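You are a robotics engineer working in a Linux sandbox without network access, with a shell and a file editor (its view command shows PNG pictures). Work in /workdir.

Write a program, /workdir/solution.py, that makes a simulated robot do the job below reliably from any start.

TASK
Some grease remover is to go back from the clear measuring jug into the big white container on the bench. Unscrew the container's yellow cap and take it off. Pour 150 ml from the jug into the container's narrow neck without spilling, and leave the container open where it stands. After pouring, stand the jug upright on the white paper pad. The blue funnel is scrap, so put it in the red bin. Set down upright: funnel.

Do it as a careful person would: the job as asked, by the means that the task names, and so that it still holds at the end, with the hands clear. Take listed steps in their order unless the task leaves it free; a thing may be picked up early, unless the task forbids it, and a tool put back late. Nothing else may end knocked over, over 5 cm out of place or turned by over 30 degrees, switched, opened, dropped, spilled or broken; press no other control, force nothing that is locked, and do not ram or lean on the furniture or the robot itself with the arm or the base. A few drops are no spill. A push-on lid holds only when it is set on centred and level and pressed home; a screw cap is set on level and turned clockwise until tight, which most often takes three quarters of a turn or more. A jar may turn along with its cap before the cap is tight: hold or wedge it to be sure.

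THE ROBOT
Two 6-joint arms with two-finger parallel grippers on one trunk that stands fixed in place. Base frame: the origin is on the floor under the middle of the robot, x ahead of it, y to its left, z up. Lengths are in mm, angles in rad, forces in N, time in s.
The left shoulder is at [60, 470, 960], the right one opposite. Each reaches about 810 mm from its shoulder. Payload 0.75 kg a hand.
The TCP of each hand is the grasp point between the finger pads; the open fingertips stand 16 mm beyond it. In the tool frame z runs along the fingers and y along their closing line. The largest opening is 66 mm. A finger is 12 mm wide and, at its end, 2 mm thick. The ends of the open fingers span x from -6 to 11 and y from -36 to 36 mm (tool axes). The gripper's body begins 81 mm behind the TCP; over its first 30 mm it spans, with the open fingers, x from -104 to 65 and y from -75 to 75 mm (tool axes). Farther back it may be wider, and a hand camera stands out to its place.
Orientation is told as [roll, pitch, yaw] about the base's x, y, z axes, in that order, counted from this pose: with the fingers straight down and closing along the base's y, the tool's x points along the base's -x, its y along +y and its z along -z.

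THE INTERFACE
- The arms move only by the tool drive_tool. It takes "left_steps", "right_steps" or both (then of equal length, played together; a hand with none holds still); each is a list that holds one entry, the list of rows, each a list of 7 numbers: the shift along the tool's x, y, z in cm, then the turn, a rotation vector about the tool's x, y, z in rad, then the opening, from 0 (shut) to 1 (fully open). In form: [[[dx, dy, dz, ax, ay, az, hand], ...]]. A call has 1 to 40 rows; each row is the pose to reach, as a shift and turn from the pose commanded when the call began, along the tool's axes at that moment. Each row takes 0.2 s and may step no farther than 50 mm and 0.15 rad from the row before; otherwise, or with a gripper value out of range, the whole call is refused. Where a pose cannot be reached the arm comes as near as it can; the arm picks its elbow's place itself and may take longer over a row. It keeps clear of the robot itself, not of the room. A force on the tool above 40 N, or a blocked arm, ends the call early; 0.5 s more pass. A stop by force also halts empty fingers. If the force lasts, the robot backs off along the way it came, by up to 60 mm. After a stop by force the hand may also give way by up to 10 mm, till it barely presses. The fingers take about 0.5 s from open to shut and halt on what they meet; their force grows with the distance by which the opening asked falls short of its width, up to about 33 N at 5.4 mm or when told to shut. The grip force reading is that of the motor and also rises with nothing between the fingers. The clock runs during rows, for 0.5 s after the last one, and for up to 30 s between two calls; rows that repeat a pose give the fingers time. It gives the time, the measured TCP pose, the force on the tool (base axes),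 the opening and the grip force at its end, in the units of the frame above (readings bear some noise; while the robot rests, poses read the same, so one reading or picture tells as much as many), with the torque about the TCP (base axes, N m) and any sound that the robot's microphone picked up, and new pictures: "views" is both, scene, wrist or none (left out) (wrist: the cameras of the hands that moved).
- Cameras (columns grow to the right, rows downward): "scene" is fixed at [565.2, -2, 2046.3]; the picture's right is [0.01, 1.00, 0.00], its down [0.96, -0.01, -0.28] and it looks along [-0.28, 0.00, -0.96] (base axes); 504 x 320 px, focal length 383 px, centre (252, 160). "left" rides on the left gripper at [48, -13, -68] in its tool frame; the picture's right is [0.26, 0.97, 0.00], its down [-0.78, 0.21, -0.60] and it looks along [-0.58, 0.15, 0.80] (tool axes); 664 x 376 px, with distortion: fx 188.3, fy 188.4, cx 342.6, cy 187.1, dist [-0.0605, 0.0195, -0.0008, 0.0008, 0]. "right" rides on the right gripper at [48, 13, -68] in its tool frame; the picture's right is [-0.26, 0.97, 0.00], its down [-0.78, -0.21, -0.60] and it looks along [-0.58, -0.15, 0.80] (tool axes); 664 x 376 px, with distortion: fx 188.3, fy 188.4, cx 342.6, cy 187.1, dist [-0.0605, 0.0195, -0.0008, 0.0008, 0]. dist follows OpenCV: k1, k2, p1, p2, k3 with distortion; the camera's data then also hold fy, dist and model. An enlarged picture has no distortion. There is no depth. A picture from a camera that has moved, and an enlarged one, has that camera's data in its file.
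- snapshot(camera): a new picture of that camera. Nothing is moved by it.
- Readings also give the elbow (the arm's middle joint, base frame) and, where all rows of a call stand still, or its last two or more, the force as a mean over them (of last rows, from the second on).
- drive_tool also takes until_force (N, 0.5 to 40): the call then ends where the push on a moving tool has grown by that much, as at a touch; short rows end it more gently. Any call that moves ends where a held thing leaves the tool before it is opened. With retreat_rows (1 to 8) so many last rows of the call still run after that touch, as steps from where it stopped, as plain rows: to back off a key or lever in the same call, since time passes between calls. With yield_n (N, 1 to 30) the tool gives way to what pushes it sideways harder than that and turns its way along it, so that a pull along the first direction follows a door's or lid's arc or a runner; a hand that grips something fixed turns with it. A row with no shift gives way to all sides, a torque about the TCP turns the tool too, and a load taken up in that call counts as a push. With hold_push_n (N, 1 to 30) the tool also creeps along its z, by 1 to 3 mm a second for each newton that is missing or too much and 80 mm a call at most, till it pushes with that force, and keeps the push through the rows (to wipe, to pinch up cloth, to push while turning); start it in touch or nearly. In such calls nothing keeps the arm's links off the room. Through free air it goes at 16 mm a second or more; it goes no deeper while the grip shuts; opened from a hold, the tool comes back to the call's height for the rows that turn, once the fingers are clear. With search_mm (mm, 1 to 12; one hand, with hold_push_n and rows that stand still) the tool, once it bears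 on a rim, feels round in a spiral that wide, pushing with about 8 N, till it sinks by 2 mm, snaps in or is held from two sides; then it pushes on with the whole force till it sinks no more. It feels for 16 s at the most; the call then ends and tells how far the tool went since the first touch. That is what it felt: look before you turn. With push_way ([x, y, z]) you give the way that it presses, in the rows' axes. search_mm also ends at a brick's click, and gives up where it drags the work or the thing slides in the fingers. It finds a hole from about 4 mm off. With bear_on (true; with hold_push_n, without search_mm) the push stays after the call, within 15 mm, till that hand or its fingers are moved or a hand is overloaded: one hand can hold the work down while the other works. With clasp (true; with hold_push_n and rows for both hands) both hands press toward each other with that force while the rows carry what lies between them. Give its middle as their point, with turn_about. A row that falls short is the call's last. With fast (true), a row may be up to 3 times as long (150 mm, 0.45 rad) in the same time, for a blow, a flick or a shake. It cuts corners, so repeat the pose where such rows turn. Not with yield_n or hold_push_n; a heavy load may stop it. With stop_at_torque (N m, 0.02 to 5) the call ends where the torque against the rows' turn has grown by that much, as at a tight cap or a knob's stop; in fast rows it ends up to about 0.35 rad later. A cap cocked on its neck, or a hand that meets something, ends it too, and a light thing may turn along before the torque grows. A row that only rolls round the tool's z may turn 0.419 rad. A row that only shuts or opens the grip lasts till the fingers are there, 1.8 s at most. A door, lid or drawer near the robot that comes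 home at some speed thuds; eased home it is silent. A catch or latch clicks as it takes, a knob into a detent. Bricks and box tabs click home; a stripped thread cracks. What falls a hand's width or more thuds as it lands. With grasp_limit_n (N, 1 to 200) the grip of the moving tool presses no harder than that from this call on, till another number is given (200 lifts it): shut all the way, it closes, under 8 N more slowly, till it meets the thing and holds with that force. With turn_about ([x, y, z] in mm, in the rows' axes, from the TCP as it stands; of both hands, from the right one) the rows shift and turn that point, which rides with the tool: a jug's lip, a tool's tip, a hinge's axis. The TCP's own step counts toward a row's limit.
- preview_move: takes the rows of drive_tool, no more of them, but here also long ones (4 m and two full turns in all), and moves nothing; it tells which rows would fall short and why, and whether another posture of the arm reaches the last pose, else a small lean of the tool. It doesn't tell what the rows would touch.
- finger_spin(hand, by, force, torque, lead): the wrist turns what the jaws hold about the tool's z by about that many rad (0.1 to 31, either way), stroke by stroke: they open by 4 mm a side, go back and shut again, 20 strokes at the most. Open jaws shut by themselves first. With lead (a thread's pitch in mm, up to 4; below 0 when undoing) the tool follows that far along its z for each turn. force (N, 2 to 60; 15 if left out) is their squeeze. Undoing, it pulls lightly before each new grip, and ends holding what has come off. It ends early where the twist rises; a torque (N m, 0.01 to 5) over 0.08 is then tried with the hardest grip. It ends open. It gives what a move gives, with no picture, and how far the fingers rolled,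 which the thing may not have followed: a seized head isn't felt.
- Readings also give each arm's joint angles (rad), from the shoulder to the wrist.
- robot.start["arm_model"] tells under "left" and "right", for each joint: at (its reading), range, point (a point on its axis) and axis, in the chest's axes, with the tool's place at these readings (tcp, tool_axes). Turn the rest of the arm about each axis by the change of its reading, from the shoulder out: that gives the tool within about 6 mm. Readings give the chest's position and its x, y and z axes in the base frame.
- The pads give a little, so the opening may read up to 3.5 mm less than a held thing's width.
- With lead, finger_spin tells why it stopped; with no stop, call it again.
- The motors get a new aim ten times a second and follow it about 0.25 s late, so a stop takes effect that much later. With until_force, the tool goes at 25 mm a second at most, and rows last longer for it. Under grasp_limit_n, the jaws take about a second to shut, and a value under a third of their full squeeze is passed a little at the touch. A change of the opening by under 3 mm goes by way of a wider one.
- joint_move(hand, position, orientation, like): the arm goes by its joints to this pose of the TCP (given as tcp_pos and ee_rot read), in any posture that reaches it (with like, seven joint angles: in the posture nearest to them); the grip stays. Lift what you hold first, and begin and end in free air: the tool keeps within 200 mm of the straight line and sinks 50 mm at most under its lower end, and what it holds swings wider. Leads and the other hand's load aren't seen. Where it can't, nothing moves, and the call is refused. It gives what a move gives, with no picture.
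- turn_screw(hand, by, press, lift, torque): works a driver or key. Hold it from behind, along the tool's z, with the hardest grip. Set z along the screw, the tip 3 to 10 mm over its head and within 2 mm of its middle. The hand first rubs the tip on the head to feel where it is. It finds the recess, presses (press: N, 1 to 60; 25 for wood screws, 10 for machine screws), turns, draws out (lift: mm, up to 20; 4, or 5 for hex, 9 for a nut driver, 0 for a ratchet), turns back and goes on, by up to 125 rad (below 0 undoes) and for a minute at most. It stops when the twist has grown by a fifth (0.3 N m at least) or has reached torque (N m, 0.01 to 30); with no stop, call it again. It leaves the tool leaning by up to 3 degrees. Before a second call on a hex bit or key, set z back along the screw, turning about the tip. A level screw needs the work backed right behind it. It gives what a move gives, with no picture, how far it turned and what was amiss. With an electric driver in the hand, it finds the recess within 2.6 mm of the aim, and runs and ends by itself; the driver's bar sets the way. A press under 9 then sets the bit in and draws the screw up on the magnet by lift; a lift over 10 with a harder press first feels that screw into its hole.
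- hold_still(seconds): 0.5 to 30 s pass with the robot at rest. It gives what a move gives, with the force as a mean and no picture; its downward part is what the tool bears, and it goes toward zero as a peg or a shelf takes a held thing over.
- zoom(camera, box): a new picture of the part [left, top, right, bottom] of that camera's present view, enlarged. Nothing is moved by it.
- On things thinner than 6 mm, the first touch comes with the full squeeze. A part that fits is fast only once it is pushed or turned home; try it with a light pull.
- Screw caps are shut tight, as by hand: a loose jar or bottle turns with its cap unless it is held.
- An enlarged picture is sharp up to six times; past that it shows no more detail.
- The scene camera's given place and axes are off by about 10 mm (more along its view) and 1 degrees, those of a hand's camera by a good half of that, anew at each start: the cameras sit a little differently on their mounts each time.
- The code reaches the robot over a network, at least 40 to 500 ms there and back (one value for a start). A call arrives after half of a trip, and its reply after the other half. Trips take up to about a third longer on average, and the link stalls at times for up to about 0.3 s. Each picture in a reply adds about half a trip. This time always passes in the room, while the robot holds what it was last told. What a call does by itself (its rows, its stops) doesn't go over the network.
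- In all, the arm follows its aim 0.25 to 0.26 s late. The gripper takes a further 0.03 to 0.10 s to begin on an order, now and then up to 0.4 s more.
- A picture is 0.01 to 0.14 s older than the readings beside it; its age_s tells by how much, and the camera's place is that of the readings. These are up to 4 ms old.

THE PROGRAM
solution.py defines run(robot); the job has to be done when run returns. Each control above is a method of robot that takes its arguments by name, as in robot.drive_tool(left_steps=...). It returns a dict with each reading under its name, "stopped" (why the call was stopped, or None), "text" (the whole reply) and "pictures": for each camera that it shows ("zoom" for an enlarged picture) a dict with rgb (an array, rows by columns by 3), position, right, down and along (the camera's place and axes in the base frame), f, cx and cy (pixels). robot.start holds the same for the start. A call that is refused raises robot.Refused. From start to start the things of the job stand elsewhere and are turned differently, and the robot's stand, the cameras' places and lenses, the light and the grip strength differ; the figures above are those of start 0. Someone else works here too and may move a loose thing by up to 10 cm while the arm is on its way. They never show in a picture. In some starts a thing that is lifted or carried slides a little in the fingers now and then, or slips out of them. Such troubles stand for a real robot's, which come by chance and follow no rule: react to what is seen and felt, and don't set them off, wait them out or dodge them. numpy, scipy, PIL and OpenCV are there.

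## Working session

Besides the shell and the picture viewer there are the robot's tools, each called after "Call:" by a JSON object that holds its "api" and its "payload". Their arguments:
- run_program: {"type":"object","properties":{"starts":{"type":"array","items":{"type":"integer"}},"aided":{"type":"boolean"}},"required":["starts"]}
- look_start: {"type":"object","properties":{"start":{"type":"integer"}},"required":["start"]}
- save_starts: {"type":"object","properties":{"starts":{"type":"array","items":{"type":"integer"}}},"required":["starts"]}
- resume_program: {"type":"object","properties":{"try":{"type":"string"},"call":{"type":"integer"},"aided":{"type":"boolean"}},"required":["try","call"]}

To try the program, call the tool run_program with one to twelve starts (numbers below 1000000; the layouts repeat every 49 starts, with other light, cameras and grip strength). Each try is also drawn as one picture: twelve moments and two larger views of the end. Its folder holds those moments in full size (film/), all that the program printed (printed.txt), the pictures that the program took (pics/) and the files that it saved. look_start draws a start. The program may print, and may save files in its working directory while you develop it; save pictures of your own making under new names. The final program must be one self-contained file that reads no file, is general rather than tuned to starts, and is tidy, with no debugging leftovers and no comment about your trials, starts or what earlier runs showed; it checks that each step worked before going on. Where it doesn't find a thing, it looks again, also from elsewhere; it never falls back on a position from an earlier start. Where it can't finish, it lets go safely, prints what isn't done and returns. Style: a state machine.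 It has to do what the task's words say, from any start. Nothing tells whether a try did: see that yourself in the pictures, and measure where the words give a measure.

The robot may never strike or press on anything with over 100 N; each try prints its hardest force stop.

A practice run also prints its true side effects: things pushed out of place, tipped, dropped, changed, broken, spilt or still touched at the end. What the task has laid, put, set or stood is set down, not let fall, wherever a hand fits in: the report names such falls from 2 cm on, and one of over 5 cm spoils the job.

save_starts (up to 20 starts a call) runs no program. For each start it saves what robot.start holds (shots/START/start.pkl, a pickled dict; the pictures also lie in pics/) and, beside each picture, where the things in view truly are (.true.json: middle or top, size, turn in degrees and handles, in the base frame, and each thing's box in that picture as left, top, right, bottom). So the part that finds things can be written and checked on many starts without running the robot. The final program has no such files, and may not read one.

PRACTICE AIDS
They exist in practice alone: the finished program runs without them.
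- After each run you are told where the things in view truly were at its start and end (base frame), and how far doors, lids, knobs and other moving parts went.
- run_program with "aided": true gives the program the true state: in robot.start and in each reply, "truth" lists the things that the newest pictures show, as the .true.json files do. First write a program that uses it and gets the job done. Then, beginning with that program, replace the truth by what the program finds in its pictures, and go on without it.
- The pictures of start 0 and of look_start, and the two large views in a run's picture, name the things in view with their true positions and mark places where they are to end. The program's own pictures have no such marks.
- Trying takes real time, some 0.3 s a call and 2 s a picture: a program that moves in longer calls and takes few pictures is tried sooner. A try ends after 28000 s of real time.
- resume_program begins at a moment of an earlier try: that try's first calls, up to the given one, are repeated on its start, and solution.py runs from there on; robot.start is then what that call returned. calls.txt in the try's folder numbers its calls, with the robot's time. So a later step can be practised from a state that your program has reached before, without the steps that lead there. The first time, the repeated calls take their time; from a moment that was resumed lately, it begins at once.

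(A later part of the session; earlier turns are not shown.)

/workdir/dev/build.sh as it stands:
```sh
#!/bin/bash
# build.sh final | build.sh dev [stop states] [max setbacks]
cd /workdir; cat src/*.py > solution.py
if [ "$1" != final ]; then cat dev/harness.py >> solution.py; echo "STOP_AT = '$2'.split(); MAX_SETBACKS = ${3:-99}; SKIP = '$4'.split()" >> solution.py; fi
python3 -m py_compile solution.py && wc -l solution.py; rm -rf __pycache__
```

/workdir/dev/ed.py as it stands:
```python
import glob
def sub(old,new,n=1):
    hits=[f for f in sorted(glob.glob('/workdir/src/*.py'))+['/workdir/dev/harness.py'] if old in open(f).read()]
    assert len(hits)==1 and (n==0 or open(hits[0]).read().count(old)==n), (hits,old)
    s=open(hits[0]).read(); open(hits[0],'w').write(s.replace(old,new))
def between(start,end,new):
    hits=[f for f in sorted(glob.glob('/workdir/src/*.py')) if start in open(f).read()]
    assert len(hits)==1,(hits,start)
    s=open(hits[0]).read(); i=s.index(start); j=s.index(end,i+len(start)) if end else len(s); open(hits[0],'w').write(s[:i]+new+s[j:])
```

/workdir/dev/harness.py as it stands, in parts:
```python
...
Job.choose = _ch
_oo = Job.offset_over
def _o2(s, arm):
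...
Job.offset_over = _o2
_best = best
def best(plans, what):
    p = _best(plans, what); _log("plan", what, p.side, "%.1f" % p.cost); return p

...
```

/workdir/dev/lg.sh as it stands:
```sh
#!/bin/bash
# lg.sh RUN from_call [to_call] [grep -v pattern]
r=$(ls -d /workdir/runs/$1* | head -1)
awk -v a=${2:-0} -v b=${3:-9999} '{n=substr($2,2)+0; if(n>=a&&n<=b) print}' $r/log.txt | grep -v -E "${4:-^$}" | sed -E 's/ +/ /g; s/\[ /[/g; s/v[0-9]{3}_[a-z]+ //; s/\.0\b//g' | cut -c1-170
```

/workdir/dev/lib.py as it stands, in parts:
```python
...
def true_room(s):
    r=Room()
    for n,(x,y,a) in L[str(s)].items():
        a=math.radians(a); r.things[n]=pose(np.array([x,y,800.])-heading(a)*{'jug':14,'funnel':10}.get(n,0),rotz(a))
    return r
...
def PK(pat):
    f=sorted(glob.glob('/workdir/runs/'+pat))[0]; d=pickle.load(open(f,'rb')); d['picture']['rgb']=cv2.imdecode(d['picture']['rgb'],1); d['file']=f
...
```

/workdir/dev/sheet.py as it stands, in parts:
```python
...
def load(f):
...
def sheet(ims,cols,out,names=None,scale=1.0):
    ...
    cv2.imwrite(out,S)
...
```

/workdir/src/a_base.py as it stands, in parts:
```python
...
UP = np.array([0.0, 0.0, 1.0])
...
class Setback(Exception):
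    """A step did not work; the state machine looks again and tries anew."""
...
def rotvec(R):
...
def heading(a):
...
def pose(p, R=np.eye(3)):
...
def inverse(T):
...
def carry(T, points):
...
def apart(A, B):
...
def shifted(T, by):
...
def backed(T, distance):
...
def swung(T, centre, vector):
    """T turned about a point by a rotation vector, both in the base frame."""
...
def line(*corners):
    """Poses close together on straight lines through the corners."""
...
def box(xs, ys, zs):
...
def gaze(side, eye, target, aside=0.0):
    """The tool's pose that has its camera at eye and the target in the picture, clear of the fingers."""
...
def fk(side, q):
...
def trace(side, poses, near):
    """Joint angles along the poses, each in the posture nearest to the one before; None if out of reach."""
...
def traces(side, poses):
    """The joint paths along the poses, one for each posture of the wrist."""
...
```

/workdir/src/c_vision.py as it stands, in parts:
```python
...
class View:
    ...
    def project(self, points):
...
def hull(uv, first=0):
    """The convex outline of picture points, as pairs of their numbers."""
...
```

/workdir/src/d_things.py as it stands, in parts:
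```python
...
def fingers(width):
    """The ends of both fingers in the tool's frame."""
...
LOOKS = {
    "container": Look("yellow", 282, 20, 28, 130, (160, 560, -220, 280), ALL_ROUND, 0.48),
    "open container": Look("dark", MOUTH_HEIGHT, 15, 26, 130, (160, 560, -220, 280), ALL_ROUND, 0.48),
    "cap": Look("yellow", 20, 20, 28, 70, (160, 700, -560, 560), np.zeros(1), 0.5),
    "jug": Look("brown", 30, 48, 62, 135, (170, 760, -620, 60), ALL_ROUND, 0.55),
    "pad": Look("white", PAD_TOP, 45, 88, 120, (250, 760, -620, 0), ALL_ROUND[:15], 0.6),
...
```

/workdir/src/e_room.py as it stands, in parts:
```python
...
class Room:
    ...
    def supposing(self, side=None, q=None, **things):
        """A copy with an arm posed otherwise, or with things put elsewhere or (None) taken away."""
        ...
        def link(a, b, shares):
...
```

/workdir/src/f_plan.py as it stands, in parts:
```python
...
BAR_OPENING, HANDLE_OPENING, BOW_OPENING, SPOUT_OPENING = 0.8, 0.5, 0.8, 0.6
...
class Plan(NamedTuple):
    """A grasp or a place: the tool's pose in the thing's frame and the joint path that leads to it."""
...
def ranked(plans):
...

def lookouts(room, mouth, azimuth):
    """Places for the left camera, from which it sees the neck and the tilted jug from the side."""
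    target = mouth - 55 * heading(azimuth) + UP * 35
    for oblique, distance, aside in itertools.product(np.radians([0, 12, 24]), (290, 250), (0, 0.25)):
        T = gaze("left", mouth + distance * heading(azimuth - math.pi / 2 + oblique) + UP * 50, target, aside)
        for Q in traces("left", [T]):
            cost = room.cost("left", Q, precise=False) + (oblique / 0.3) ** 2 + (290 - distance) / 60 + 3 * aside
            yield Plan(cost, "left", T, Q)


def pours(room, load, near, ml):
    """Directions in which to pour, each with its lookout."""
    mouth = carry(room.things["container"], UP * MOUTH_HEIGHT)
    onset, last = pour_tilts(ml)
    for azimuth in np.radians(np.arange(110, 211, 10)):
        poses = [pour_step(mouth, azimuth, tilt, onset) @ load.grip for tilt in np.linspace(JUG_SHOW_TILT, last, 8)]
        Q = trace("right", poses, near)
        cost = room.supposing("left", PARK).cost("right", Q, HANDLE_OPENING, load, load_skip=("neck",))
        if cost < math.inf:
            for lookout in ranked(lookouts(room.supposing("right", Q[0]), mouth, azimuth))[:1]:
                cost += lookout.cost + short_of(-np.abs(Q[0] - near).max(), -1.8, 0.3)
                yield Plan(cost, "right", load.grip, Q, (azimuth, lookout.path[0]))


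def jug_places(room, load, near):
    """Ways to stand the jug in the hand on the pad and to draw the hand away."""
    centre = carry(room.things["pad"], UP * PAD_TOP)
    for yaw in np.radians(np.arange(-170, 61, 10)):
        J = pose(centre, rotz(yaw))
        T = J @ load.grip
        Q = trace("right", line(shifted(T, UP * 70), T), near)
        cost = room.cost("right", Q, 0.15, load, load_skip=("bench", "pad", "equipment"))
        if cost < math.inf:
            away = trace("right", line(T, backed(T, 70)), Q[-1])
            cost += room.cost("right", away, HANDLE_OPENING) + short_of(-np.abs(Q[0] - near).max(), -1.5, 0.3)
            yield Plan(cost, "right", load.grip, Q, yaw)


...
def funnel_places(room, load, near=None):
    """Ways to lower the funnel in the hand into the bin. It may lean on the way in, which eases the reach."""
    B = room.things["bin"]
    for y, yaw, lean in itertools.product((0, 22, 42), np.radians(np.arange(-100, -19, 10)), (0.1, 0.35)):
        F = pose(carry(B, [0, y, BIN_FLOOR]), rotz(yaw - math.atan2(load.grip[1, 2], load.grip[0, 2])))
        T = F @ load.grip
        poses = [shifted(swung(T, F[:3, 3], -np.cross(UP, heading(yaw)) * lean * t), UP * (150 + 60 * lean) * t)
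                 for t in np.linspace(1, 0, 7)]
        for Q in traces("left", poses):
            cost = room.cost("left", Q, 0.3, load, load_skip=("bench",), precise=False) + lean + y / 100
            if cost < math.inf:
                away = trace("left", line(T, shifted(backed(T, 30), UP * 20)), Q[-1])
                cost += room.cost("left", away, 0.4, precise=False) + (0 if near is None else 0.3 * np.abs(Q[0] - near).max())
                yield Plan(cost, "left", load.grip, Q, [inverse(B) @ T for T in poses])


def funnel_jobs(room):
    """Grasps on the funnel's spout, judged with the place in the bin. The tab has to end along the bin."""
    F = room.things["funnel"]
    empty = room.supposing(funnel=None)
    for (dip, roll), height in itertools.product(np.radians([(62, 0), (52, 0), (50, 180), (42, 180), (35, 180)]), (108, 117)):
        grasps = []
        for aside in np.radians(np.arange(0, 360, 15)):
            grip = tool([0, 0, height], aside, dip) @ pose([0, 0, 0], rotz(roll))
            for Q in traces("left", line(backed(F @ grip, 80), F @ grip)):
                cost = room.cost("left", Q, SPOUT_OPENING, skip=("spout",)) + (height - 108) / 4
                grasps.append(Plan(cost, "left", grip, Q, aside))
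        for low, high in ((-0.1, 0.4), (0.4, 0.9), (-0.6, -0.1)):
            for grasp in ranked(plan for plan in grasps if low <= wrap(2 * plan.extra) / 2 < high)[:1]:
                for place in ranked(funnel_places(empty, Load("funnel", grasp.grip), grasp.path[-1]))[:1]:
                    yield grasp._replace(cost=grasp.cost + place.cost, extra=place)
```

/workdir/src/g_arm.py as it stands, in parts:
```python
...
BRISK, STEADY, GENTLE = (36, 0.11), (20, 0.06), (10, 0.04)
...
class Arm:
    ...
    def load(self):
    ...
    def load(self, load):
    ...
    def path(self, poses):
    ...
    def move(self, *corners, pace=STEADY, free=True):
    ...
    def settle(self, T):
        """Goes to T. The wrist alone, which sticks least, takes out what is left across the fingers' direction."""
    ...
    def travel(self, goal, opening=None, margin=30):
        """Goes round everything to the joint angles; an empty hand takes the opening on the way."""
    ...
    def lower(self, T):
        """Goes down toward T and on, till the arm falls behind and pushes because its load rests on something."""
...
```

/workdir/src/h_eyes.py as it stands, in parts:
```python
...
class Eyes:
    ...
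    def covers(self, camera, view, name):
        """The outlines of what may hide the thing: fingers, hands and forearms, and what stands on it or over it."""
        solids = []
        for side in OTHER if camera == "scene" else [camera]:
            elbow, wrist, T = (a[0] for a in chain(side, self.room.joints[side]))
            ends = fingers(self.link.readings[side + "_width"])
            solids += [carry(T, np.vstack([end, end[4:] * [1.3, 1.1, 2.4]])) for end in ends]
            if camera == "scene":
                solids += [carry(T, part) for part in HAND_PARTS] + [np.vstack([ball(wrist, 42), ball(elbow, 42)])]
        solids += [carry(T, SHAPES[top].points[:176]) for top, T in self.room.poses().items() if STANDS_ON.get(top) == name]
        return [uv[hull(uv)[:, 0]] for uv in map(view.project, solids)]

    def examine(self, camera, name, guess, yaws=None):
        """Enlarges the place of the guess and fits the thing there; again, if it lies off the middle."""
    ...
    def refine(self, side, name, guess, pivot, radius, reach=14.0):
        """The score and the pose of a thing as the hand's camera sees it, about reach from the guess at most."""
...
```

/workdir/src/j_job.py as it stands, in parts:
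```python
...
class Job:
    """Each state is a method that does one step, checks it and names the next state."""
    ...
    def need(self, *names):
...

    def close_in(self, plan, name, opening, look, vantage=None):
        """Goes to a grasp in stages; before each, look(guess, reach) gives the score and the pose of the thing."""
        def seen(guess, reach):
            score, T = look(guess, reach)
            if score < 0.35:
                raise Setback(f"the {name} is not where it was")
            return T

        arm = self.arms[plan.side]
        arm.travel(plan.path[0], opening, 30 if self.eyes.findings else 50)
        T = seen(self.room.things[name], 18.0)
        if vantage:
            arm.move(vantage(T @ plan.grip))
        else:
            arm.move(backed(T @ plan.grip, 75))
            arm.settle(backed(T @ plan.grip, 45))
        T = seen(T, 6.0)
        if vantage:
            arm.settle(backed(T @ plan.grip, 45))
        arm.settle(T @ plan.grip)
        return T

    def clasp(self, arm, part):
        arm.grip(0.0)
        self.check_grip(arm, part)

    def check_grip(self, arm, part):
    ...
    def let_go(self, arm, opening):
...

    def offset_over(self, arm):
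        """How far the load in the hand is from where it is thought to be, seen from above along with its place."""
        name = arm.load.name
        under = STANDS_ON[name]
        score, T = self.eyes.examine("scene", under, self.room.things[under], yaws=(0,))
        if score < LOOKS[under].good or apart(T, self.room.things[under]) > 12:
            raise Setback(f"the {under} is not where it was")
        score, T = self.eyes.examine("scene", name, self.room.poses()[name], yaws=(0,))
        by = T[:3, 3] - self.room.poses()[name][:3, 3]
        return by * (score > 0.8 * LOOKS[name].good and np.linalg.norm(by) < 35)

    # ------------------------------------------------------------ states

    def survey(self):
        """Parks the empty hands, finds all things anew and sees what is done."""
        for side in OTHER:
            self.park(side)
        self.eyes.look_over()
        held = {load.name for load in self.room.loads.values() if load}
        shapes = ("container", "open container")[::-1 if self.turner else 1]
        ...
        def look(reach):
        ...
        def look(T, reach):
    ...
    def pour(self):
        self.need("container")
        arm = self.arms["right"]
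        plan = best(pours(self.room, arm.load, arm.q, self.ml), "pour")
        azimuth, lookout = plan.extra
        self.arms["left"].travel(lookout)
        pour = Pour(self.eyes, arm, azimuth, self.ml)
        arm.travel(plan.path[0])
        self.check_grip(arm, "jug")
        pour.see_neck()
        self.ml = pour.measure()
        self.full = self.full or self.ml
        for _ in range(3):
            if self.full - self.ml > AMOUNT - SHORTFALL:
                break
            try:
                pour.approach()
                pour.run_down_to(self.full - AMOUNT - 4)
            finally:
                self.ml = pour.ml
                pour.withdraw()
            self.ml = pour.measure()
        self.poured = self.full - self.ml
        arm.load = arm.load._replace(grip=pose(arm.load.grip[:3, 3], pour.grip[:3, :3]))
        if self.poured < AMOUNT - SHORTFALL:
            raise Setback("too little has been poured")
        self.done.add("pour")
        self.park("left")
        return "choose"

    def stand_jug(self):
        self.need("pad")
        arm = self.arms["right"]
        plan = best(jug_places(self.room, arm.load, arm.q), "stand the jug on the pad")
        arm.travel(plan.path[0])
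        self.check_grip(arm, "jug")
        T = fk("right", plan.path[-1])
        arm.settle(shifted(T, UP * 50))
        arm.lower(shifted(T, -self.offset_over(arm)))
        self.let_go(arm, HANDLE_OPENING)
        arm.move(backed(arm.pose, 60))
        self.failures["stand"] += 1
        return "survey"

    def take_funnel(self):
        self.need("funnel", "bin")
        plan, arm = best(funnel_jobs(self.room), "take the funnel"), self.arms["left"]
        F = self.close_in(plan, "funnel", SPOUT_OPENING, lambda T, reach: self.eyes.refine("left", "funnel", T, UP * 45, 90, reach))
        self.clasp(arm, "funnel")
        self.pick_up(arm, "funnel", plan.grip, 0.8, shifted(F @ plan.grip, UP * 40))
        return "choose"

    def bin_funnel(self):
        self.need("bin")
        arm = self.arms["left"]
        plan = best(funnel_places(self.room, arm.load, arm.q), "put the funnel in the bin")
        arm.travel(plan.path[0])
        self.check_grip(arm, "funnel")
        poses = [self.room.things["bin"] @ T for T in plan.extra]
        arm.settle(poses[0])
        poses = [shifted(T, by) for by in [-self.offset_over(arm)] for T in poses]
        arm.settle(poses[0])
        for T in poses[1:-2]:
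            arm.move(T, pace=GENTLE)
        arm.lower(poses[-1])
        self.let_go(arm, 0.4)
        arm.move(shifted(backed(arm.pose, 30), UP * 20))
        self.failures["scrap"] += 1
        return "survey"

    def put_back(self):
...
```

View /workdir/pics/sheet.png

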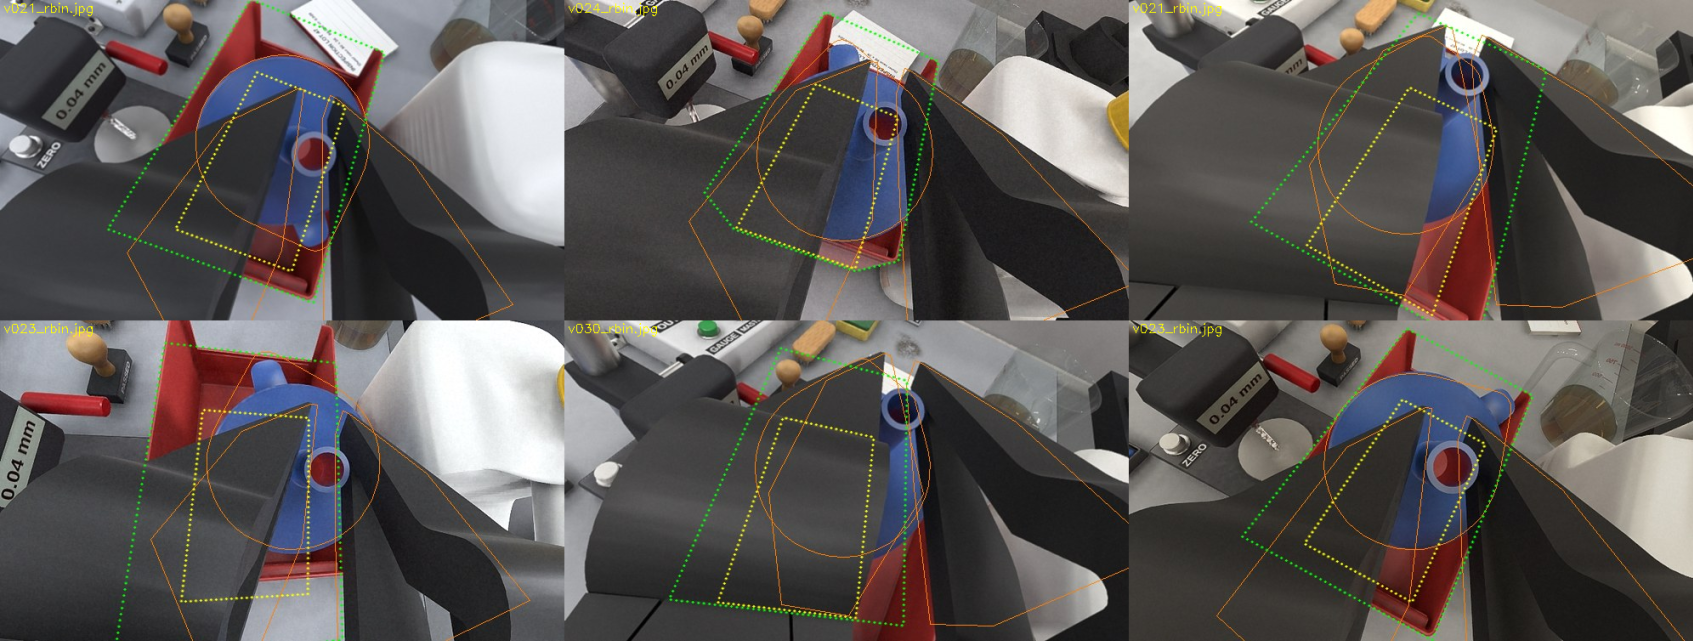

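```bash
cd /workdir; cat > /tmp/e.py <<'EOF'
exec(open('/workdir/dev/ed.py').read())
h=open('dev/harness.py').read(); i=h.index('_oo = Job.offset_over'); j=h.index('_best = best'); open('dev/harness.py','w').write(h[:i]+h[j:])
between('def lookouts(','def pours(','''def lookouts(room, side, target, eyes):
    """Poses in which a hand's camera has the target in view; eyes are its places, each with a cost."""
    for (eye, cost), aside in itertools.product(eyes, (0, 0.25 if side == "left" else -0.25)):
        T = gaze(side, eye, target, aside)
        for Q in traces(side, [T]):
            yield Plan(room.cost(side, Q, precise=False) + cost + 3 * abs(aside), side, T, Q)


def neck_lookouts(room, mouth, azimuth):
    """The left camera sees the neck and the tilted jug from the side."""
    eyes = [(mouth + distance * heading(azimuth - math.pi / 2 + oblique) + UP * 50, (oblique / 0.3) ** 2 + (290 - distance) / 60)
            for oblique in np.radians([0, 12, 24]) for distance in (290, 250)]
    return lookouts(room, "left", mouth - 55 * heading(azimuth) + UP * 35, eyes)


def bin_lookouts(room):
    """The right camera sees into the bin over its low front."""
    B = room.things["bin"]
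    eyes = [(carry(B, [x, y, z]), (x / 60) ** 2 + (y + 380) / 60 + (300 - z) / 60)
            for x in (0, -40, -80, -120) for y in (-380, -320) for z in (300, 250)]
    return lookouts(room, "right", carry(B, UP * 110), eyes)


''')
sub('ranked(lookouts(room.supposing("right", Q[0]), mouth, azimuth))','ranked(neck_lookouts(room.supposing("right", Q[0]), mouth, azimuth))')
between('        T = F @ load.grip\n        poses = [shifted(swung(T, F','def funnel_jobs','''        T = F @ load.grip
        poses = [shifted(swung(F, F[:3, 3], -np.cross(UP, heading(yaw)) * lean * t), UP * (150 + 60 * lean) * t)
                 for t in np.linspace(1, 0, 7)]
        for Q in traces("left", [P @ load.grip for P in poses]):
            cost = room.cost("left", Q, 0.3, load, load_skip=("bench",), precise=False) + lean + y / 100
            if cost < math.inf:
                away = trace("left", line(T, shifted(backed(T, 30), UP * 20)), Q[-1])
                cost += room.cost("left", away, 0.4, precise=False) + (0 if near is None else 0.3 * np.abs(Q[0] - near).max())
                yield Plan(cost, "left", load.grip, Q, poses)


''')
sub('''            ends = fingers(self.link.readings[side + "_width"])
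            solids += [carry(T, np.vstack([end, end[4:] * [1.3, 1.1, 2.4]])) for end in ends]
''','''            width = self.link.readings[side + "_width"]
            roots = [box((-24, 31), (sign * width / 2, sign * (width / 2 + 30)), (-54,)) for sign in (1, -1)]
            solids += [carry(T, np.vstack(finger)) for finger in zip(fingers(width), roots)]
''')
between('    def close_in(self','    def clasp(','''    def close_in(self, plan, name, opening, look, vantage=None):
        """Goes to a grasp once two looks agree; look(guess, reach) gives the score and the pose of the thing."""
        arm, T = self.arms[plan.side], self.room.things[name]
        arm.travel(plan.path[0], opening, 30 if self.eyes.findings else 50)
        for k, reach in enumerate((18.0, 6.0, 6.0, 6.0)):
            before, (score, T) = T, look(T, reach)
            if score < 0.35:
                break
            grasp = T @ plan.grip
            if k and apart(before @ plan.grip, grasp) < 12:
                arm.settle(backed(grasp, 45))
                arm.settle(grasp)
                return T
            if vantage:
                arm.move(vantage(grasp))
            else:
                arm.move(backed(grasp, 75))
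                arm.settle(backed(grasp, 45))
        raise Setback(f"the {name} is not where it was")

''')
between('    def offset_over(self','    # ------------------------------------------------------------ states','''    def see_jug_over_pad(self):
        """Corrects where the jug is thought to be in the hand, by one look from above at the jug and the pad."""
        arm, pad, J = self.arms["right"], self.room.things["pad"], self.room.poses()["jug"]
        score, T = self.eyes.examine("scene", "pad", pad, yaws=(0,))
        if score < LOOKS["pad"].good or apart(T, pad) > 12:
            raise Setback("the pad is not where it was")
        score, T = self.eyes.examine("scene", "jug", J, yaws=(0,))
        if score > 0.9 * LOOKS["jug"].good and apart(T, J) < 45:
            arm.load = arm.load._replace(grip=inverse(pose(T[:3, 3], J[:3, :3])) @ arm.pose)

    def see_funnel_over_bin(self, reach):
        """Corrects where the funnel is thought to be in the hand, by the right camera's view of it and the bin."""
        arm, B = self.arms["left"], self.room.things["bin"]
        self.check_grip(arm, "funnel")
        score, seen = self.eyes.refine("right", "bin", B, UP * 70, 190, 22.0)
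        if score < 0.45:
            raise Setback("the bin is not where it was")
        frame = seen @ inverse(B)
        score, F = self.eyes.refine("right", "funnel", frame @ self.room.poses()["funnel"], UP * 25, 90, reach)
        if score < 0.45:
            raise Setback("the funnel does not show in the hand")
        arm.load = arm.load._replace(grip=inverse(inverse(frame) @ F) @ arm.pose)

''')
between('    def stand_jug(self','    def take_funnel(','''    def stand_jug(self):
        self.need("pad")
        arm = self.arms["right"]
        plan = best(jug_places(self.room, arm.load, arm.q), "stand the jug on the pad")
        arm.travel(plan.path[0])
        self.check_grip(arm, "jug")
        arm.settle(shifted(plan.extra @ arm.load.grip, UP * 50))
        self.see_jug_over_pad()
        arm.lower(plan.extra @ arm.load.grip)
        self.let_go(arm, HANDLE_OPENING)
        arm.move(backed(arm.pose, 60))
        self.failures["stand"] += 1
        return "survey"

''')
sub('yield Plan(cost, "right", load.grip, Q, yaw)','yield Plan(cost, "right", load.grip, Q, J)')
between('    def bin_funnel(self','        self.let_go(arm, 0.4)','''    def bin_funnel(self):
        self.need("bin")
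        arm = self.arms["left"]
        plan = best(funnel_places(self.room, arm.load, arm.q), "put the funnel in the bin")
        self.arms["right"].travel(best(bin_lookouts(self.room), "see into the bin").path[0], 1.0)
        arm.travel(plan.path[0])
        self.see_funnel_over_bin(18.0)
        for F in plan.extra[:3]:
            for _ in range(4):
                arm.settle(F @ arm.load.grip)
                self.see_funnel_over_bin(6.0)
                if abs((self.room.poses()["funnel"][:3, 3] - F[:3, 3]) @ self.room.things["bin"][:3, 0]) < 4:
                    break
            else:
                raise Setback("the funnel does not come to rest over the bin")
        arm.move(*(F @ arm.load.grip for F in plan.extra[3:5]), pace=GENTLE)
        arm.lower(plan.extra[-1] @ arm.load.grip)
''')
sub('''        for _ in range(3):
            self.move(T)
            miss = carry(inverse(self.pose), T[:3, 3])
            if abs(miss[2]) < 3.5 and np.linalg.norm(miss) < 8:
                break
''','''        for k in range(3):
            miss, twist = carry(inverse(self.pose), T[:3, 3]), np.linalg.norm(rotvec(T[:3, :3].T @ self.pose[:3, :3]))
            if abs(miss[2]) < 3.5 and np.linalg.norm(miss) < 8 and (k or twist < 0.04):
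                break
            self.move(T)
''')
EOF
python3 /tmp/e.py; dev/build.sh dev "" 1 "open pour stand"; cat > /tmp/t.py <<'EOF'
exec(open('/workdir/dev/lib.py').read())
for s in range(39):
    p=ranked(bin_lookouts(true_room(s)))
    print(s,'%.1f'%p[0].cost if p else None,end='; ')
ims=[]
for s in (3,6):
    v,d=PK(f'028_start{s}/binview.pk'); T=fk('left',d['joints']['left']); w=d['widths']['left']; im=d['picture']['rgb'][:,:,::-1].copy()
    roots = [box((-24, 31), (sign * w / 2, sign * (w / 2 + 30)), (-54,)) for sign in (1, -1)]
    for f in zip(fingers(w),roots):
        uv=v.project(carry(T,np.vstack(f))); cv2.polylines(im,[uv[hull(uv)[:,0]].astype(np.int32)],True,(0,128,255),1)
    ims.append(im)
cv2.imwrite('pics/sheet.png',np.hstack(ims))
EOF
python3 /tmp/t.py
```

```text
1914 solution.py
0 1.4; 1 0.2; 2 0.2; 3 0.6; 4 0.2; 5 0.9; 6 0.2; 7 0.2; 8 0.2; 9 0.2; 10 0.5; 11 1.2; 12 0.6; 13 0.2; 14 0.2; 15 1.4; 16 0.5; 17 0.6; 18 0.6; 19 0.6; 20 0.2; 21 0.6; 22 0.2; 23 0.2; 24 0.2; 25 0.6; 26 2.6; 27 0.2; 28 0.5; 29 0.2; 30 1.2; 31 0.2; 32 0.5; 33 0.2; 34 1.5; 35 0.3; 36 0.2; 37 1.0; 38 0.6; 
```

View /workdir/pics/sheet.png

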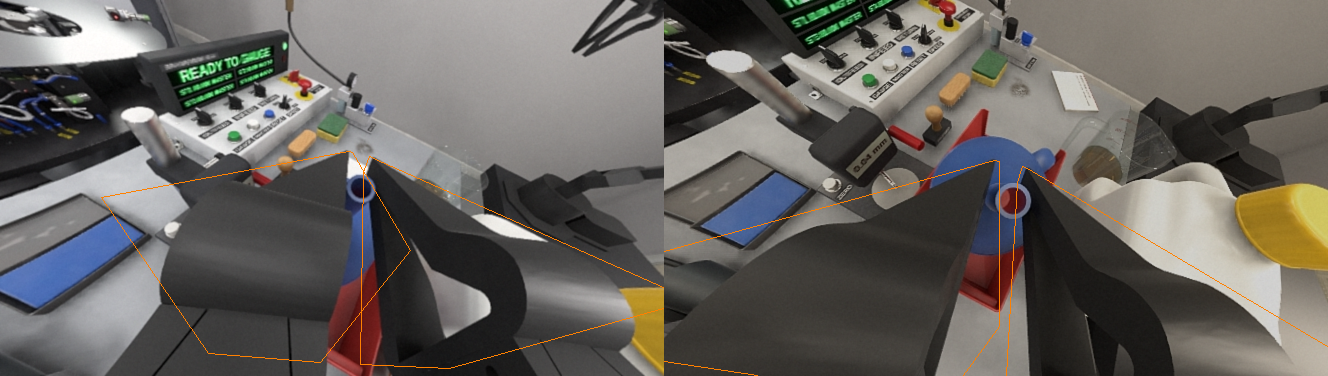

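```bash
cd /workdir; sed -i 's/box((-24, 31), (sign \* width \/ 2, sign \* (width \/ 2 + 30)), (-54,))/box((-22, 25), (sign * width \/ 2, sign * (width \/ 2 + 26)), (-50,))/' src/h_eyes.py; dev/build.sh dev "" 1 "open pour stand"
```

```text
1914 solution.py
```

Call:
{"api": "run_program", "payload": {"starts": [3,12,15,26], "aided": true}}

```text
start 3: the program ran to its end; ended at 119 s after 86 calls; force stops 0; side effects: none; picture: runs/029_start3/film.png
truly, at the start (base frame, mm): grease remover container middle [380.0, 0.0, 941.0], turned 90.0 degrees; measuring jug middle [395.0, -270.0, 872.0], turned 81.0 degrees; inspection pad middle [570.0, -256.0, 804.0], turned 0.0 degrees; funnel middle [400.0, 234.0, 862.0], turned 21.0 degrees; reject bin top [535.0, -40.0, 804.0], turned 0.0 degrees; steel ring middle [657.0, 440.0, 893.0], turned -20.0 degrees
truly, at the end (base frame, mm): grease remover container middle [380.0, 0.0, 941.0], turned 90.0 degrees; measuring jug middle [395.0, -270.0, 872.0], turned 81.0 degrees; inspection pad middle [570.0, -256.0, 804.0], turned 0.0 degrees; funnel middle [545.0, 3.0, 866.0], turned -66.0 degrees; reject bin top [535.0, -28.0, 804.0], turned 2.0 degrees
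truly, parts that move: height gauge lever turns from 0 (shut) to 60 (open) degrees: -0 at the start, -0 to -0 on the way, -0 at the end; gauge platen slides from 0 (shut) to 55 (open) mm: -0 at the start, -0 to -0 on the way, -0 at the end; height gauge zero button slides from 0 (shut) to 4 (open) mm: -0 at the start, -0 to -0 on the way, -0 at the end; air valve turns from 0 (shut) to 90 (open) degrees: 0 at the start, 0 to 0 on the way, 0 at the end; emergency stop button slides from 0 (shut) to 8 (open) mm: 0 at the start, 0 to 0 on the way, 0 at the end; belt speed dial turns from 0 (shut) to 120 (open) degrees: 60 at the start, 60 to 60 on the way, 60 at the end; reset button slides from 0 (shut) to 4 (open) mm: -0 at the start, -0 to -0 on the way, -0 at the end; gauge start button slides from 0 (shut) to 4 (open) mm: -0 at the start, -0 to -0 on the way, -0 at the end
Poured 0 ml
ml None 350.0 real 225

start 12: the program ran to its end; ended at 66 s after 38 calls; force stops 0; side effects: funnel tipped; funnel is still touched; picture: runs/029_start12/film.png
truly, at the start (base frame, mm): grease remover container middle [360.0, 0.0, 941.0], turned 90.0 degrees; measuring jug middle [350.0, -287.0, 872.0], turned -85.0 degrees; inspection pad middle [527.0, -269.0, 804.0], turned -13.0 degrees; funnel middle [523.0, 193.0, 862.0], turned 8.0 degrees; reject bin top [515.0, -40.0, 804.0], turned 0.0 degrees; steel ring middle [657.0, 440.0, 893.0], turned -20.0 degrees
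truly, at the end (base frame, mm): grease remover container middle [360.0, 0.0, 941.0], turned 90.0 degrees; measuring jug middle [350.0, -287.0, 872.0], turned -85.0 degrees; inspection pad middle [527.0, -269.0, 804.0], turned -13.0 degrees; funnel middle [519.0, 18.0, 1005.0], turned -63.0 degrees; reject bin top [515.0, -40.0, 804.0], turned 0.0 degrees; lid middle [360.0, 0.0, 1075.0], turned 90.0 degrees; height gauge lever middle [658.0, -43.0, 938.0], turned to -0.0 degrees (shut 0.0, open 60.0); reject bin middle [515.0, -40.0, 862.0], turned 0.0 degrees; gauge platen middle [660.0, 0.0, 838.0], slid to -0.0 (shut 0.0, open 55.0); height gauge middle [680.0, 0.0, 905.0], turned -90.0 degrees; height gauge zero button middle [745.0, 45.0, 839.0], slid to -0.0 (shut 0.0, open 4.0); rubber stamp middle [680.0, -145.0, 839.0], turned -90.0 degrees; ink pad middle [855.0, 120.0, 808.0], turned -90.0 degrees; gauge start button middle [825.0, -145.0, 864.0], slid to -0.0 (shut 0.0, open 4.0); steel ring middle [657.0, 440.0, 893.0], turned -20.0 degrees; tool drawer middle [453.0, -180.0, 687.0], slid to 0.0 (shut 0.0, open 360.0)
truly, parts that move: gauge platen slides from 0 (shut) to 55 (open) mm: -0 at the start, -0 to -0 on the way, -0 at the end; height gauge lever turns from 0 (shut) to 60 (open) degrees: -0 at the start, -0 to -0 on the way, -0 at the end; height gauge zero button slides from 0 (shut) to 4 (open) mm: -0 at the start, -0 to -0 on the way, -0 at the end; tool drawer slides from 0 (shut) to 360 (open) mm: 0 at the start, 0 to 0 on the way, 0 at the end; air valve turns from 0 (shut) to 90 (open) degrees: 0 at the start, 0 to 0 on the way, 0 at the end; belt speed dial turns from 0 (shut) to 120 (open) degrees: 60 at the start, 60 to 60 on the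 way, 60 at the end; emergency stop button slides from 0 (shut) to 8 (open) mm: 0 at the start, 0 to 0 on the way, 0 at the end; gauge start button slides from 0 (shut) to 4 (open) mm: -0 at the start, -0 to -0 on the way, -0 at the end
#32 bin_funnel: Setback: the funnel does not show in the hand
#38 bin_funnel: no way to put the funnel in the bin
Not done: the funnel is not upright in the bin
Poured 0 ml
ml None 350.0 real 114

start 15: the program ran to its end; ended at 65 s after 31 calls; force stops 0; side effects: funnel is still touched; picture: runs/029_start15/film.png
truly, at the start (base frame, mm): grease remover container middle [397.0, 6.0, 941.0], turned -87.0 degrees; measuring jug middle [382.0, -248.0, 872.0], turned 98.0 degrees; inspection pad middle [594.0, -275.0, 804.0], turned 2.0 degrees; funnel middle [495.0, 328.0, 862.0], turned -99.0 degrees; reject bin top [562.0, 10.0, 804.0], turned 0.0 degrees
truly, at the end (base frame, mm): grease remover container middle [397.0, 6.0, 941.0], turned -87.0 degrees; measuring jug middle [382.0, -248.0, 872.0], turned 98.0 degrees; inspection pad middle [594.0, -275.0, 804.0], turned 2.0 degrees; funnel middle [573.0, 57.0, 1037.0], turned -87.0 degrees; reject bin top [562.0, 10.0, 804.0], turned 0.0 degrees; lid middle [397.0, 6.0, 1075.0], turned -87.0 degrees; height gauge lever middle [705.0, 7.0, 938.0], turned to -0.0 degrees (shut 0.0, open 60.0); reject bin middle [562.0, 10.0, 862.0], turned 0.0 degrees; air valve middle [692.0, -450.0, 860.0], turned to 0.0 degrees (shut 0.0, open 90.0); gauge platen middle [707.0, 50.0, 838.0], slid to -0.0 (shut 0.0, open 55.0); height gauge middle [727.0, 50.0, 905.0], turned -90.0 degrees; sponge middle [732.0, -335.0, 816.0]; nail brush middle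 [757.0, -210.0, 817.0], turned -88.0 degrees; height gauge zero button middle [792.0, 95.0, 839.0], slid to -0.0 (shut 0.0, open 4.0); rubber stamp middle [727.0, -95.0, 839.0], turned -90.0 degrees; emergency stop button middle [875.0, -360.0, 889.0], slid to 0.0 (shut 0.0, open 8.0)
truly, parts that move: gauge platen slides from 0 (shut) to 55 (open) mm: -0 at the start, -0 to -0 on the way, -0 at the end; height gauge zero button slides from 0 (shut) to 4 (open) mm: -0 at the start, -0 to -0 on the way, -0 at the end; height gauge lever turns from 0 (shut) to 60 (open) degrees: -0 at the start, -0 to -0 on the way, -0 at the end; air valve turns from 0 (shut) to 90 (open) degrees: 0 at the start, 0 to 0 on the way, 0 at the end; emergency stop button slides from 0 (shut) to 8 (open) mm: 0 at the start, 0 to 0 on the way, 0 at the end; belt speed dial turns from 0 (shut) to 120 (open) degrees: 60 at the start, 60 to 60 on the way, 60 at the end
#10 take_funnel: Setback: the funnel is not where it was
#31 bin_funnel: the funnel does not show in the hand
Not done: the funnel is not upright in the bin
Poured 0 ml
ml None 350.0 real 92

start 26: the program ran to its end; ended at 97 s after 68 calls; force stops 0; side effects: none; picture: runs/029_start26/film.png
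truly, at the start (base frame, mm): grease remover container middle [437.0, 59.0, 941.0], turned 92.0 degrees; measuring jug middle [447.0, -224.0, 872.0], turned -50.0 degrees; inspection pad middle [652.0, -237.0, 804.0], turned -89.0 degrees; funnel middle [517.0, 264.0, 862.0], turned -18.0 degrees; reject bin top [605.0, 34.0, 804.0], turned 0.0 degrees; lid middle [437.0, 59.0, 1075.0], turned 92.0 degrees
truly, at the end (base frame, mm): grease remover container middle [437.0, 59.0, 941.0], turned 92.0 degrees; measuring jug middle [447.0, -224.0, 872.0], turned -50.0 degrees; inspection pad middle [652.0, -237.0, 804.0], turned -89.0 degrees; funnel middle [608.0, 74.0, 866.0], turned -71.0 degrees; reject bin top [603.0, 45.0, 804.0], turned 1.0 degrees
truly, parts that move: gauge platen slides from 0 (shut) to 55 (open) mm: -0 at the start, -0 to -0 on the way, -0 at the end; height gauge lever turns from 0 (shut) to 60 (open) degrees: -0 at the start, -0 to -0 on the way, -0 at the end; height gauge zero button slides from 0 (shut) to 4 (open) mm: -0 at the start, -0 to -0 on the way, -0 at the end; air valve turns from 0 (shut) to 90 (open) degrees: 0 at the start, 0 to 0 on the way, 0 at the end; belt speed dial turns from 0 (shut) to 120 (open) degrees: 60 at the start, 60 to 60 on the way, 60 at the end; gauge start button slides from 0 (shut) to 4 (open) mm: -0 at the start, -0 to -0 on the way, -0 at the end; tool drawer slides from 0 (shut) to 360 (open) mm: 0 at the start, 0 to 0 on the way, 0 at the end; emergency stop button slides from 0 (shut) to 8 (open) mm: 0 at the start, 0 to 0 on the way, 0 at the end
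Poured 0 ml
ml None 350.0 real 163
```

```bash
cd /workdir; f() { dev/lg.sh 029_start$1 $2 $3 'examine|STATE choose|  *mv right' | sed -E 's/ bin=.*//; s/ err / /; s/ w [0-9.]+//; s/^ [0-9.]+ //' | cut -c1-110; }; f 12 18 32; echo; f 15 9 10; f 15 28 31; echo; f 3 26 74 | grep -v "mv left" ; f 26 50 58;  python3 dev/sheet.py 4 0.6 runs/029_start12/v02[0-9]*r[bf]*.jpg runs/029_start12/v03[12]*r*.jpg runs/029_start15/v03[01]*r*.jpg runs/029_start15/v010*.jpg
```

```text
#18 grip left [516. 188. 922.] [0. 0.6 -0.8] 0.3deg F [-6.5, 3.1, 3.6] bend 1.63
#19 mv left [515. 189. 954.] [-1.2 1.6 -8.7] 1.3deg F [-0.1, 0.1, -9.6] bend 1.58
#19 STATE bin_funnel cpu 10 real 42
#19 plan put the funnel in the bin left 9.2
#19 plan see into the bin right 0.6
#22 mv left [498. 68. 1090.] [-6. -1.5 5.5] 0.7deg F [-14, 9.5, -3.3] bend 1.16
#23 refine right bin 0.59 d [2.39 -23.23 8.98] (516 -32 809 y0 t3)
#24 refine right funnel 0.67 d [-7.82 25.07 13.72] (497 29 1004 y-65 t7.4) funnel=[502, 43, 1047] y-63 t22
#25 mv left [512. 58. 1069.] [2.5 2.2 -1.3] 0.4deg F [0.6, -2.3, 4.8] bend 1.22
#26 mv left [509. 57. 1069.] [-0.4 0. -1.4] 0.2deg F [-4.2, 1.6, 2.8] bend 1.23
#27 refine right bin 0.68 d [2.92 -26.02 8.08] (516 -34 808 y0 t3.4)
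#28 refine right funnel 0.48 d [2.13 12.16 5.71] (515 17 989 y-61 t6.3) funnel=[516, 26, 1033] y-62 t33
#29 mv left [510. 55. 1038.] [-0.3 -0.7 2.9] 0.6deg F [-16.1, 6.4, 1.7] bend 1.23
#30 mv left [513. 56. 1033.] [1.8 0.5 -1.3] 0.3deg F [-12.3, 6.7, 0.7] bend 1.22
#31 refine right bin 0.65 d [0.13 -27.2 12.42] (513 -34 813 y2 t4.8)
#32 refine right funnel 0.43 d [3.42 7.97 2.99] (516 10 963 y-59 t4.5) funnel=[518, 17, 1006] y-63 t43
#32 SETBACK the funnel does not show in the hand
#32 STATE survey cpu 17 real 89

#9 mv left [524. 397. 963.] [2.6 -2. 0. ] 0.7deg F [-16.5, -2.7, 0.4] bend 1.13
#10 refine left funnel 0.10 d [-9.3 28.67 15.54] (506 372 817 y-97 t12.1) funnel=[492, 383, 862] y-100 t0
#10 SETBACK the funnel is not where it was
#10 STATE survey cpu 9 real 30
#29 mv left [563. 89. 1088.] [-0.5 0.3 3.1] 1.1deg F [-15.4, 8.9, -1.9] bend 1.12
#30 refine right bin 0.63 d [-17.82 -8.02 -21.98] (559 2 778 y-1 t1.2)
#31 refine right funnel 0.37 d [15.23 -12. 3.15] (578 29 961 y-91 t23.3) funnel=[573, 57, 1037] y-87 t21
#31 SETBACK the funnel does not show in the hand

#26 STATE bin_funnel cpu 10 real 51
#26 plan put the funnel in the bin left 40.4
#26 plan see into the bin right 1.4
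#30 refine right bin 0.73 d [-28.69 12.37 -5.74] (528 -49 794 y2 t0.7)
#31 refine right funnel 0.61 d [28.85 -20.44 4. ] (549 -27 974 y-67 t17.6) funnel=[556, -12, 1033] y-69 t19
#35 refine right bin 0.63 d [-27.29 12.95 -3.42] (529 -46 797 y1 t1.7)
#36 refine right funnel 0.74 d [-4.15 5.04 -9.5 ] (522 -5 966 y-72 t15.7) funnel=[528, 13, 1026] y-71 t22
#39 refine right bin 0.55 d [-28.09 12.92 -2.97] (528 -46 797 y2 t1.8)
#40 refine right funnel 0.66 d [1.19 -3.08 -1.37] (527 -5 968 y-76 t15.2) funnel=[535, 16, 1028] y-68 t23
#43 refine right bin 0.60 d [-28.22 12.92 -3.49] (528 -45 797 y2 t2.1)
#44 refine right funnel 0.70 d [-3.65 4.24 2.27] (524 -9 947 y-71 t16.6) funnel=[531, 7, 1007] y-61 t26
#47 refine right bin 0.53 d [-28.9 7.76 -9.32] (528 -57 791 y3 t3.6)
#48 refine right funnel 0.60 d [5.1 -4.9 15.8] (530 -13 920 y-66 t17.3) funnel=[539, 3, 976] y-59 t21
#51 refine right bin 0.68 d [-26.8 12.87 -1.08] (529 -45 799 y1 t2.2)
#52 refine right funnel 0.62 d [-5.51 0.65 -12.12] (522 -7 906 y-67 t17.2) funnel=[531, 12, 961] y-61 t20
#54 refine right bin 0.51 d [-22.5 3.01 -20.2 ] (530 -70 781 y-4 t10.4)
#55 refine right funnel 0.50 d [-0.13 6.08 20.96] (538 -2 911 y-72 t19.5) funnel=[542, 4, 981] y-65 t15
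#64 grip left [536. 8. 931.] [-2.1 -3.3 12.9] 1.4deg F [-6.3, 3.3, -1.2] bend 1.10
#65 STATE survey cpu 19 real 166
#50 mv left [608. 79. 938.] [1.1 -0.7 0.4] 0.4deg F [3.4, -1.1, 5.8] bend 1.00
#51 mv left [608. 79. 934.] [0.9 -0.7 0.3] 0.4deg F [5.2, -1.9, 4.9] bend 1.00
#52 mv left [608. 80. 929.] [0.5 -0.4 -0.9] 0.3deg F [-0.3, 1.3, 4.3] bend 1.01
#53 mv left [608. 79. 927.] [0.6 -0.8 1.1] 0.4deg F [5.2, -0.6, 6] bend 1.01
#54 mv left [608. 78. 927.] [0.9 -1.5 5.2] 1.0deg F [6.9, -3, 6.4] bend 1.02
#55 mv left [608. 78. 926.] [0.8 -1.6 7.7] 1.1deg F [-3.6, 2.6, 8.4] bend 1.02
#56 mv left [609. 78. 925.] [1.7 -2.1 11.2] 1.4deg F [4.3, -2.2, 9.7] bend 1.02
#57 grip left [607. 78. 914.] [0.1 -1.8 -0.2] 0.6deg F [5, -2.1, 3.1] bend 1.03
#58 mv left [597. 102. 939.] [3.1 2.8 -11.9] 1.3deg F [18.4, -9.5, -6] bend 1.11
#58 STATE survey cpu 17 real 128
```

View /workdir/pics/sheet.png

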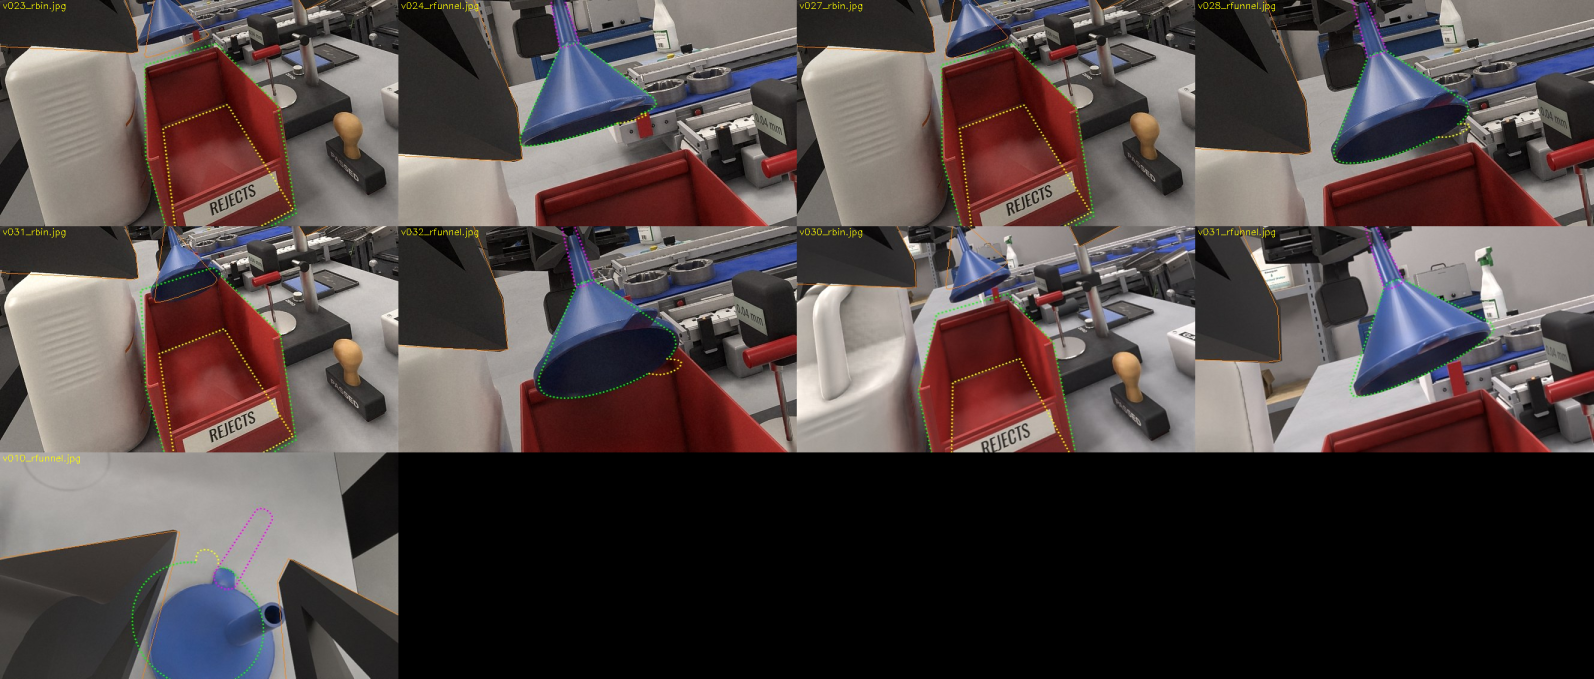

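```bash
cd /workdir; grep -h "refine right bin" runs/029_start3/log.txt runs/029_start26/log.txt | sed -E 's/ +/ /g' | awk '{print $2, $(NF-4), $(NF-3), $(NF-2)}' | tr '\n' ';'; cat > /tmp/t.py <<'EOF'
exec(open('/workdir/dev/lib.py').read())
ims=[]
for p in ('029_start12/v023*.pk','029_start26/v0*rbin.pk'):
    v,d=PK(p); ims.append(cv2.resize(d['picture']['rgb'][::-1,::-1,::-1],None,fx=1.25,fy=1.25))
cv2.imwrite('pics/sheet.png',np.hstack(ims))
EOF
python3 /tmp/t.py
```

```text
#30 bin=[535.0, -40.0, 862.0];#35 bin=[535.0, -40.0, 862.0];#39 bin=[535.0, -40.0, 862.0];#43 bin=[535.0, -40.0, 862.0];#47 bin=[535.0, -40.0, 862.0];#51 bin=[535.0, -40.0, 862.0];#54 bin=[535.0, -40.0, 862.0];#23 bin=[605.0, 34.0, 862.0];#28 bin=[605.0, 34.0, 862.0];#32 bin=[605.0, 34.0, 862.0];#36 bin=[605.0, 34.0, 862.0];#40 bin=[605.0, 34.0, 862.0];#43 bin=[605.0, 34.0, 862.0];
```

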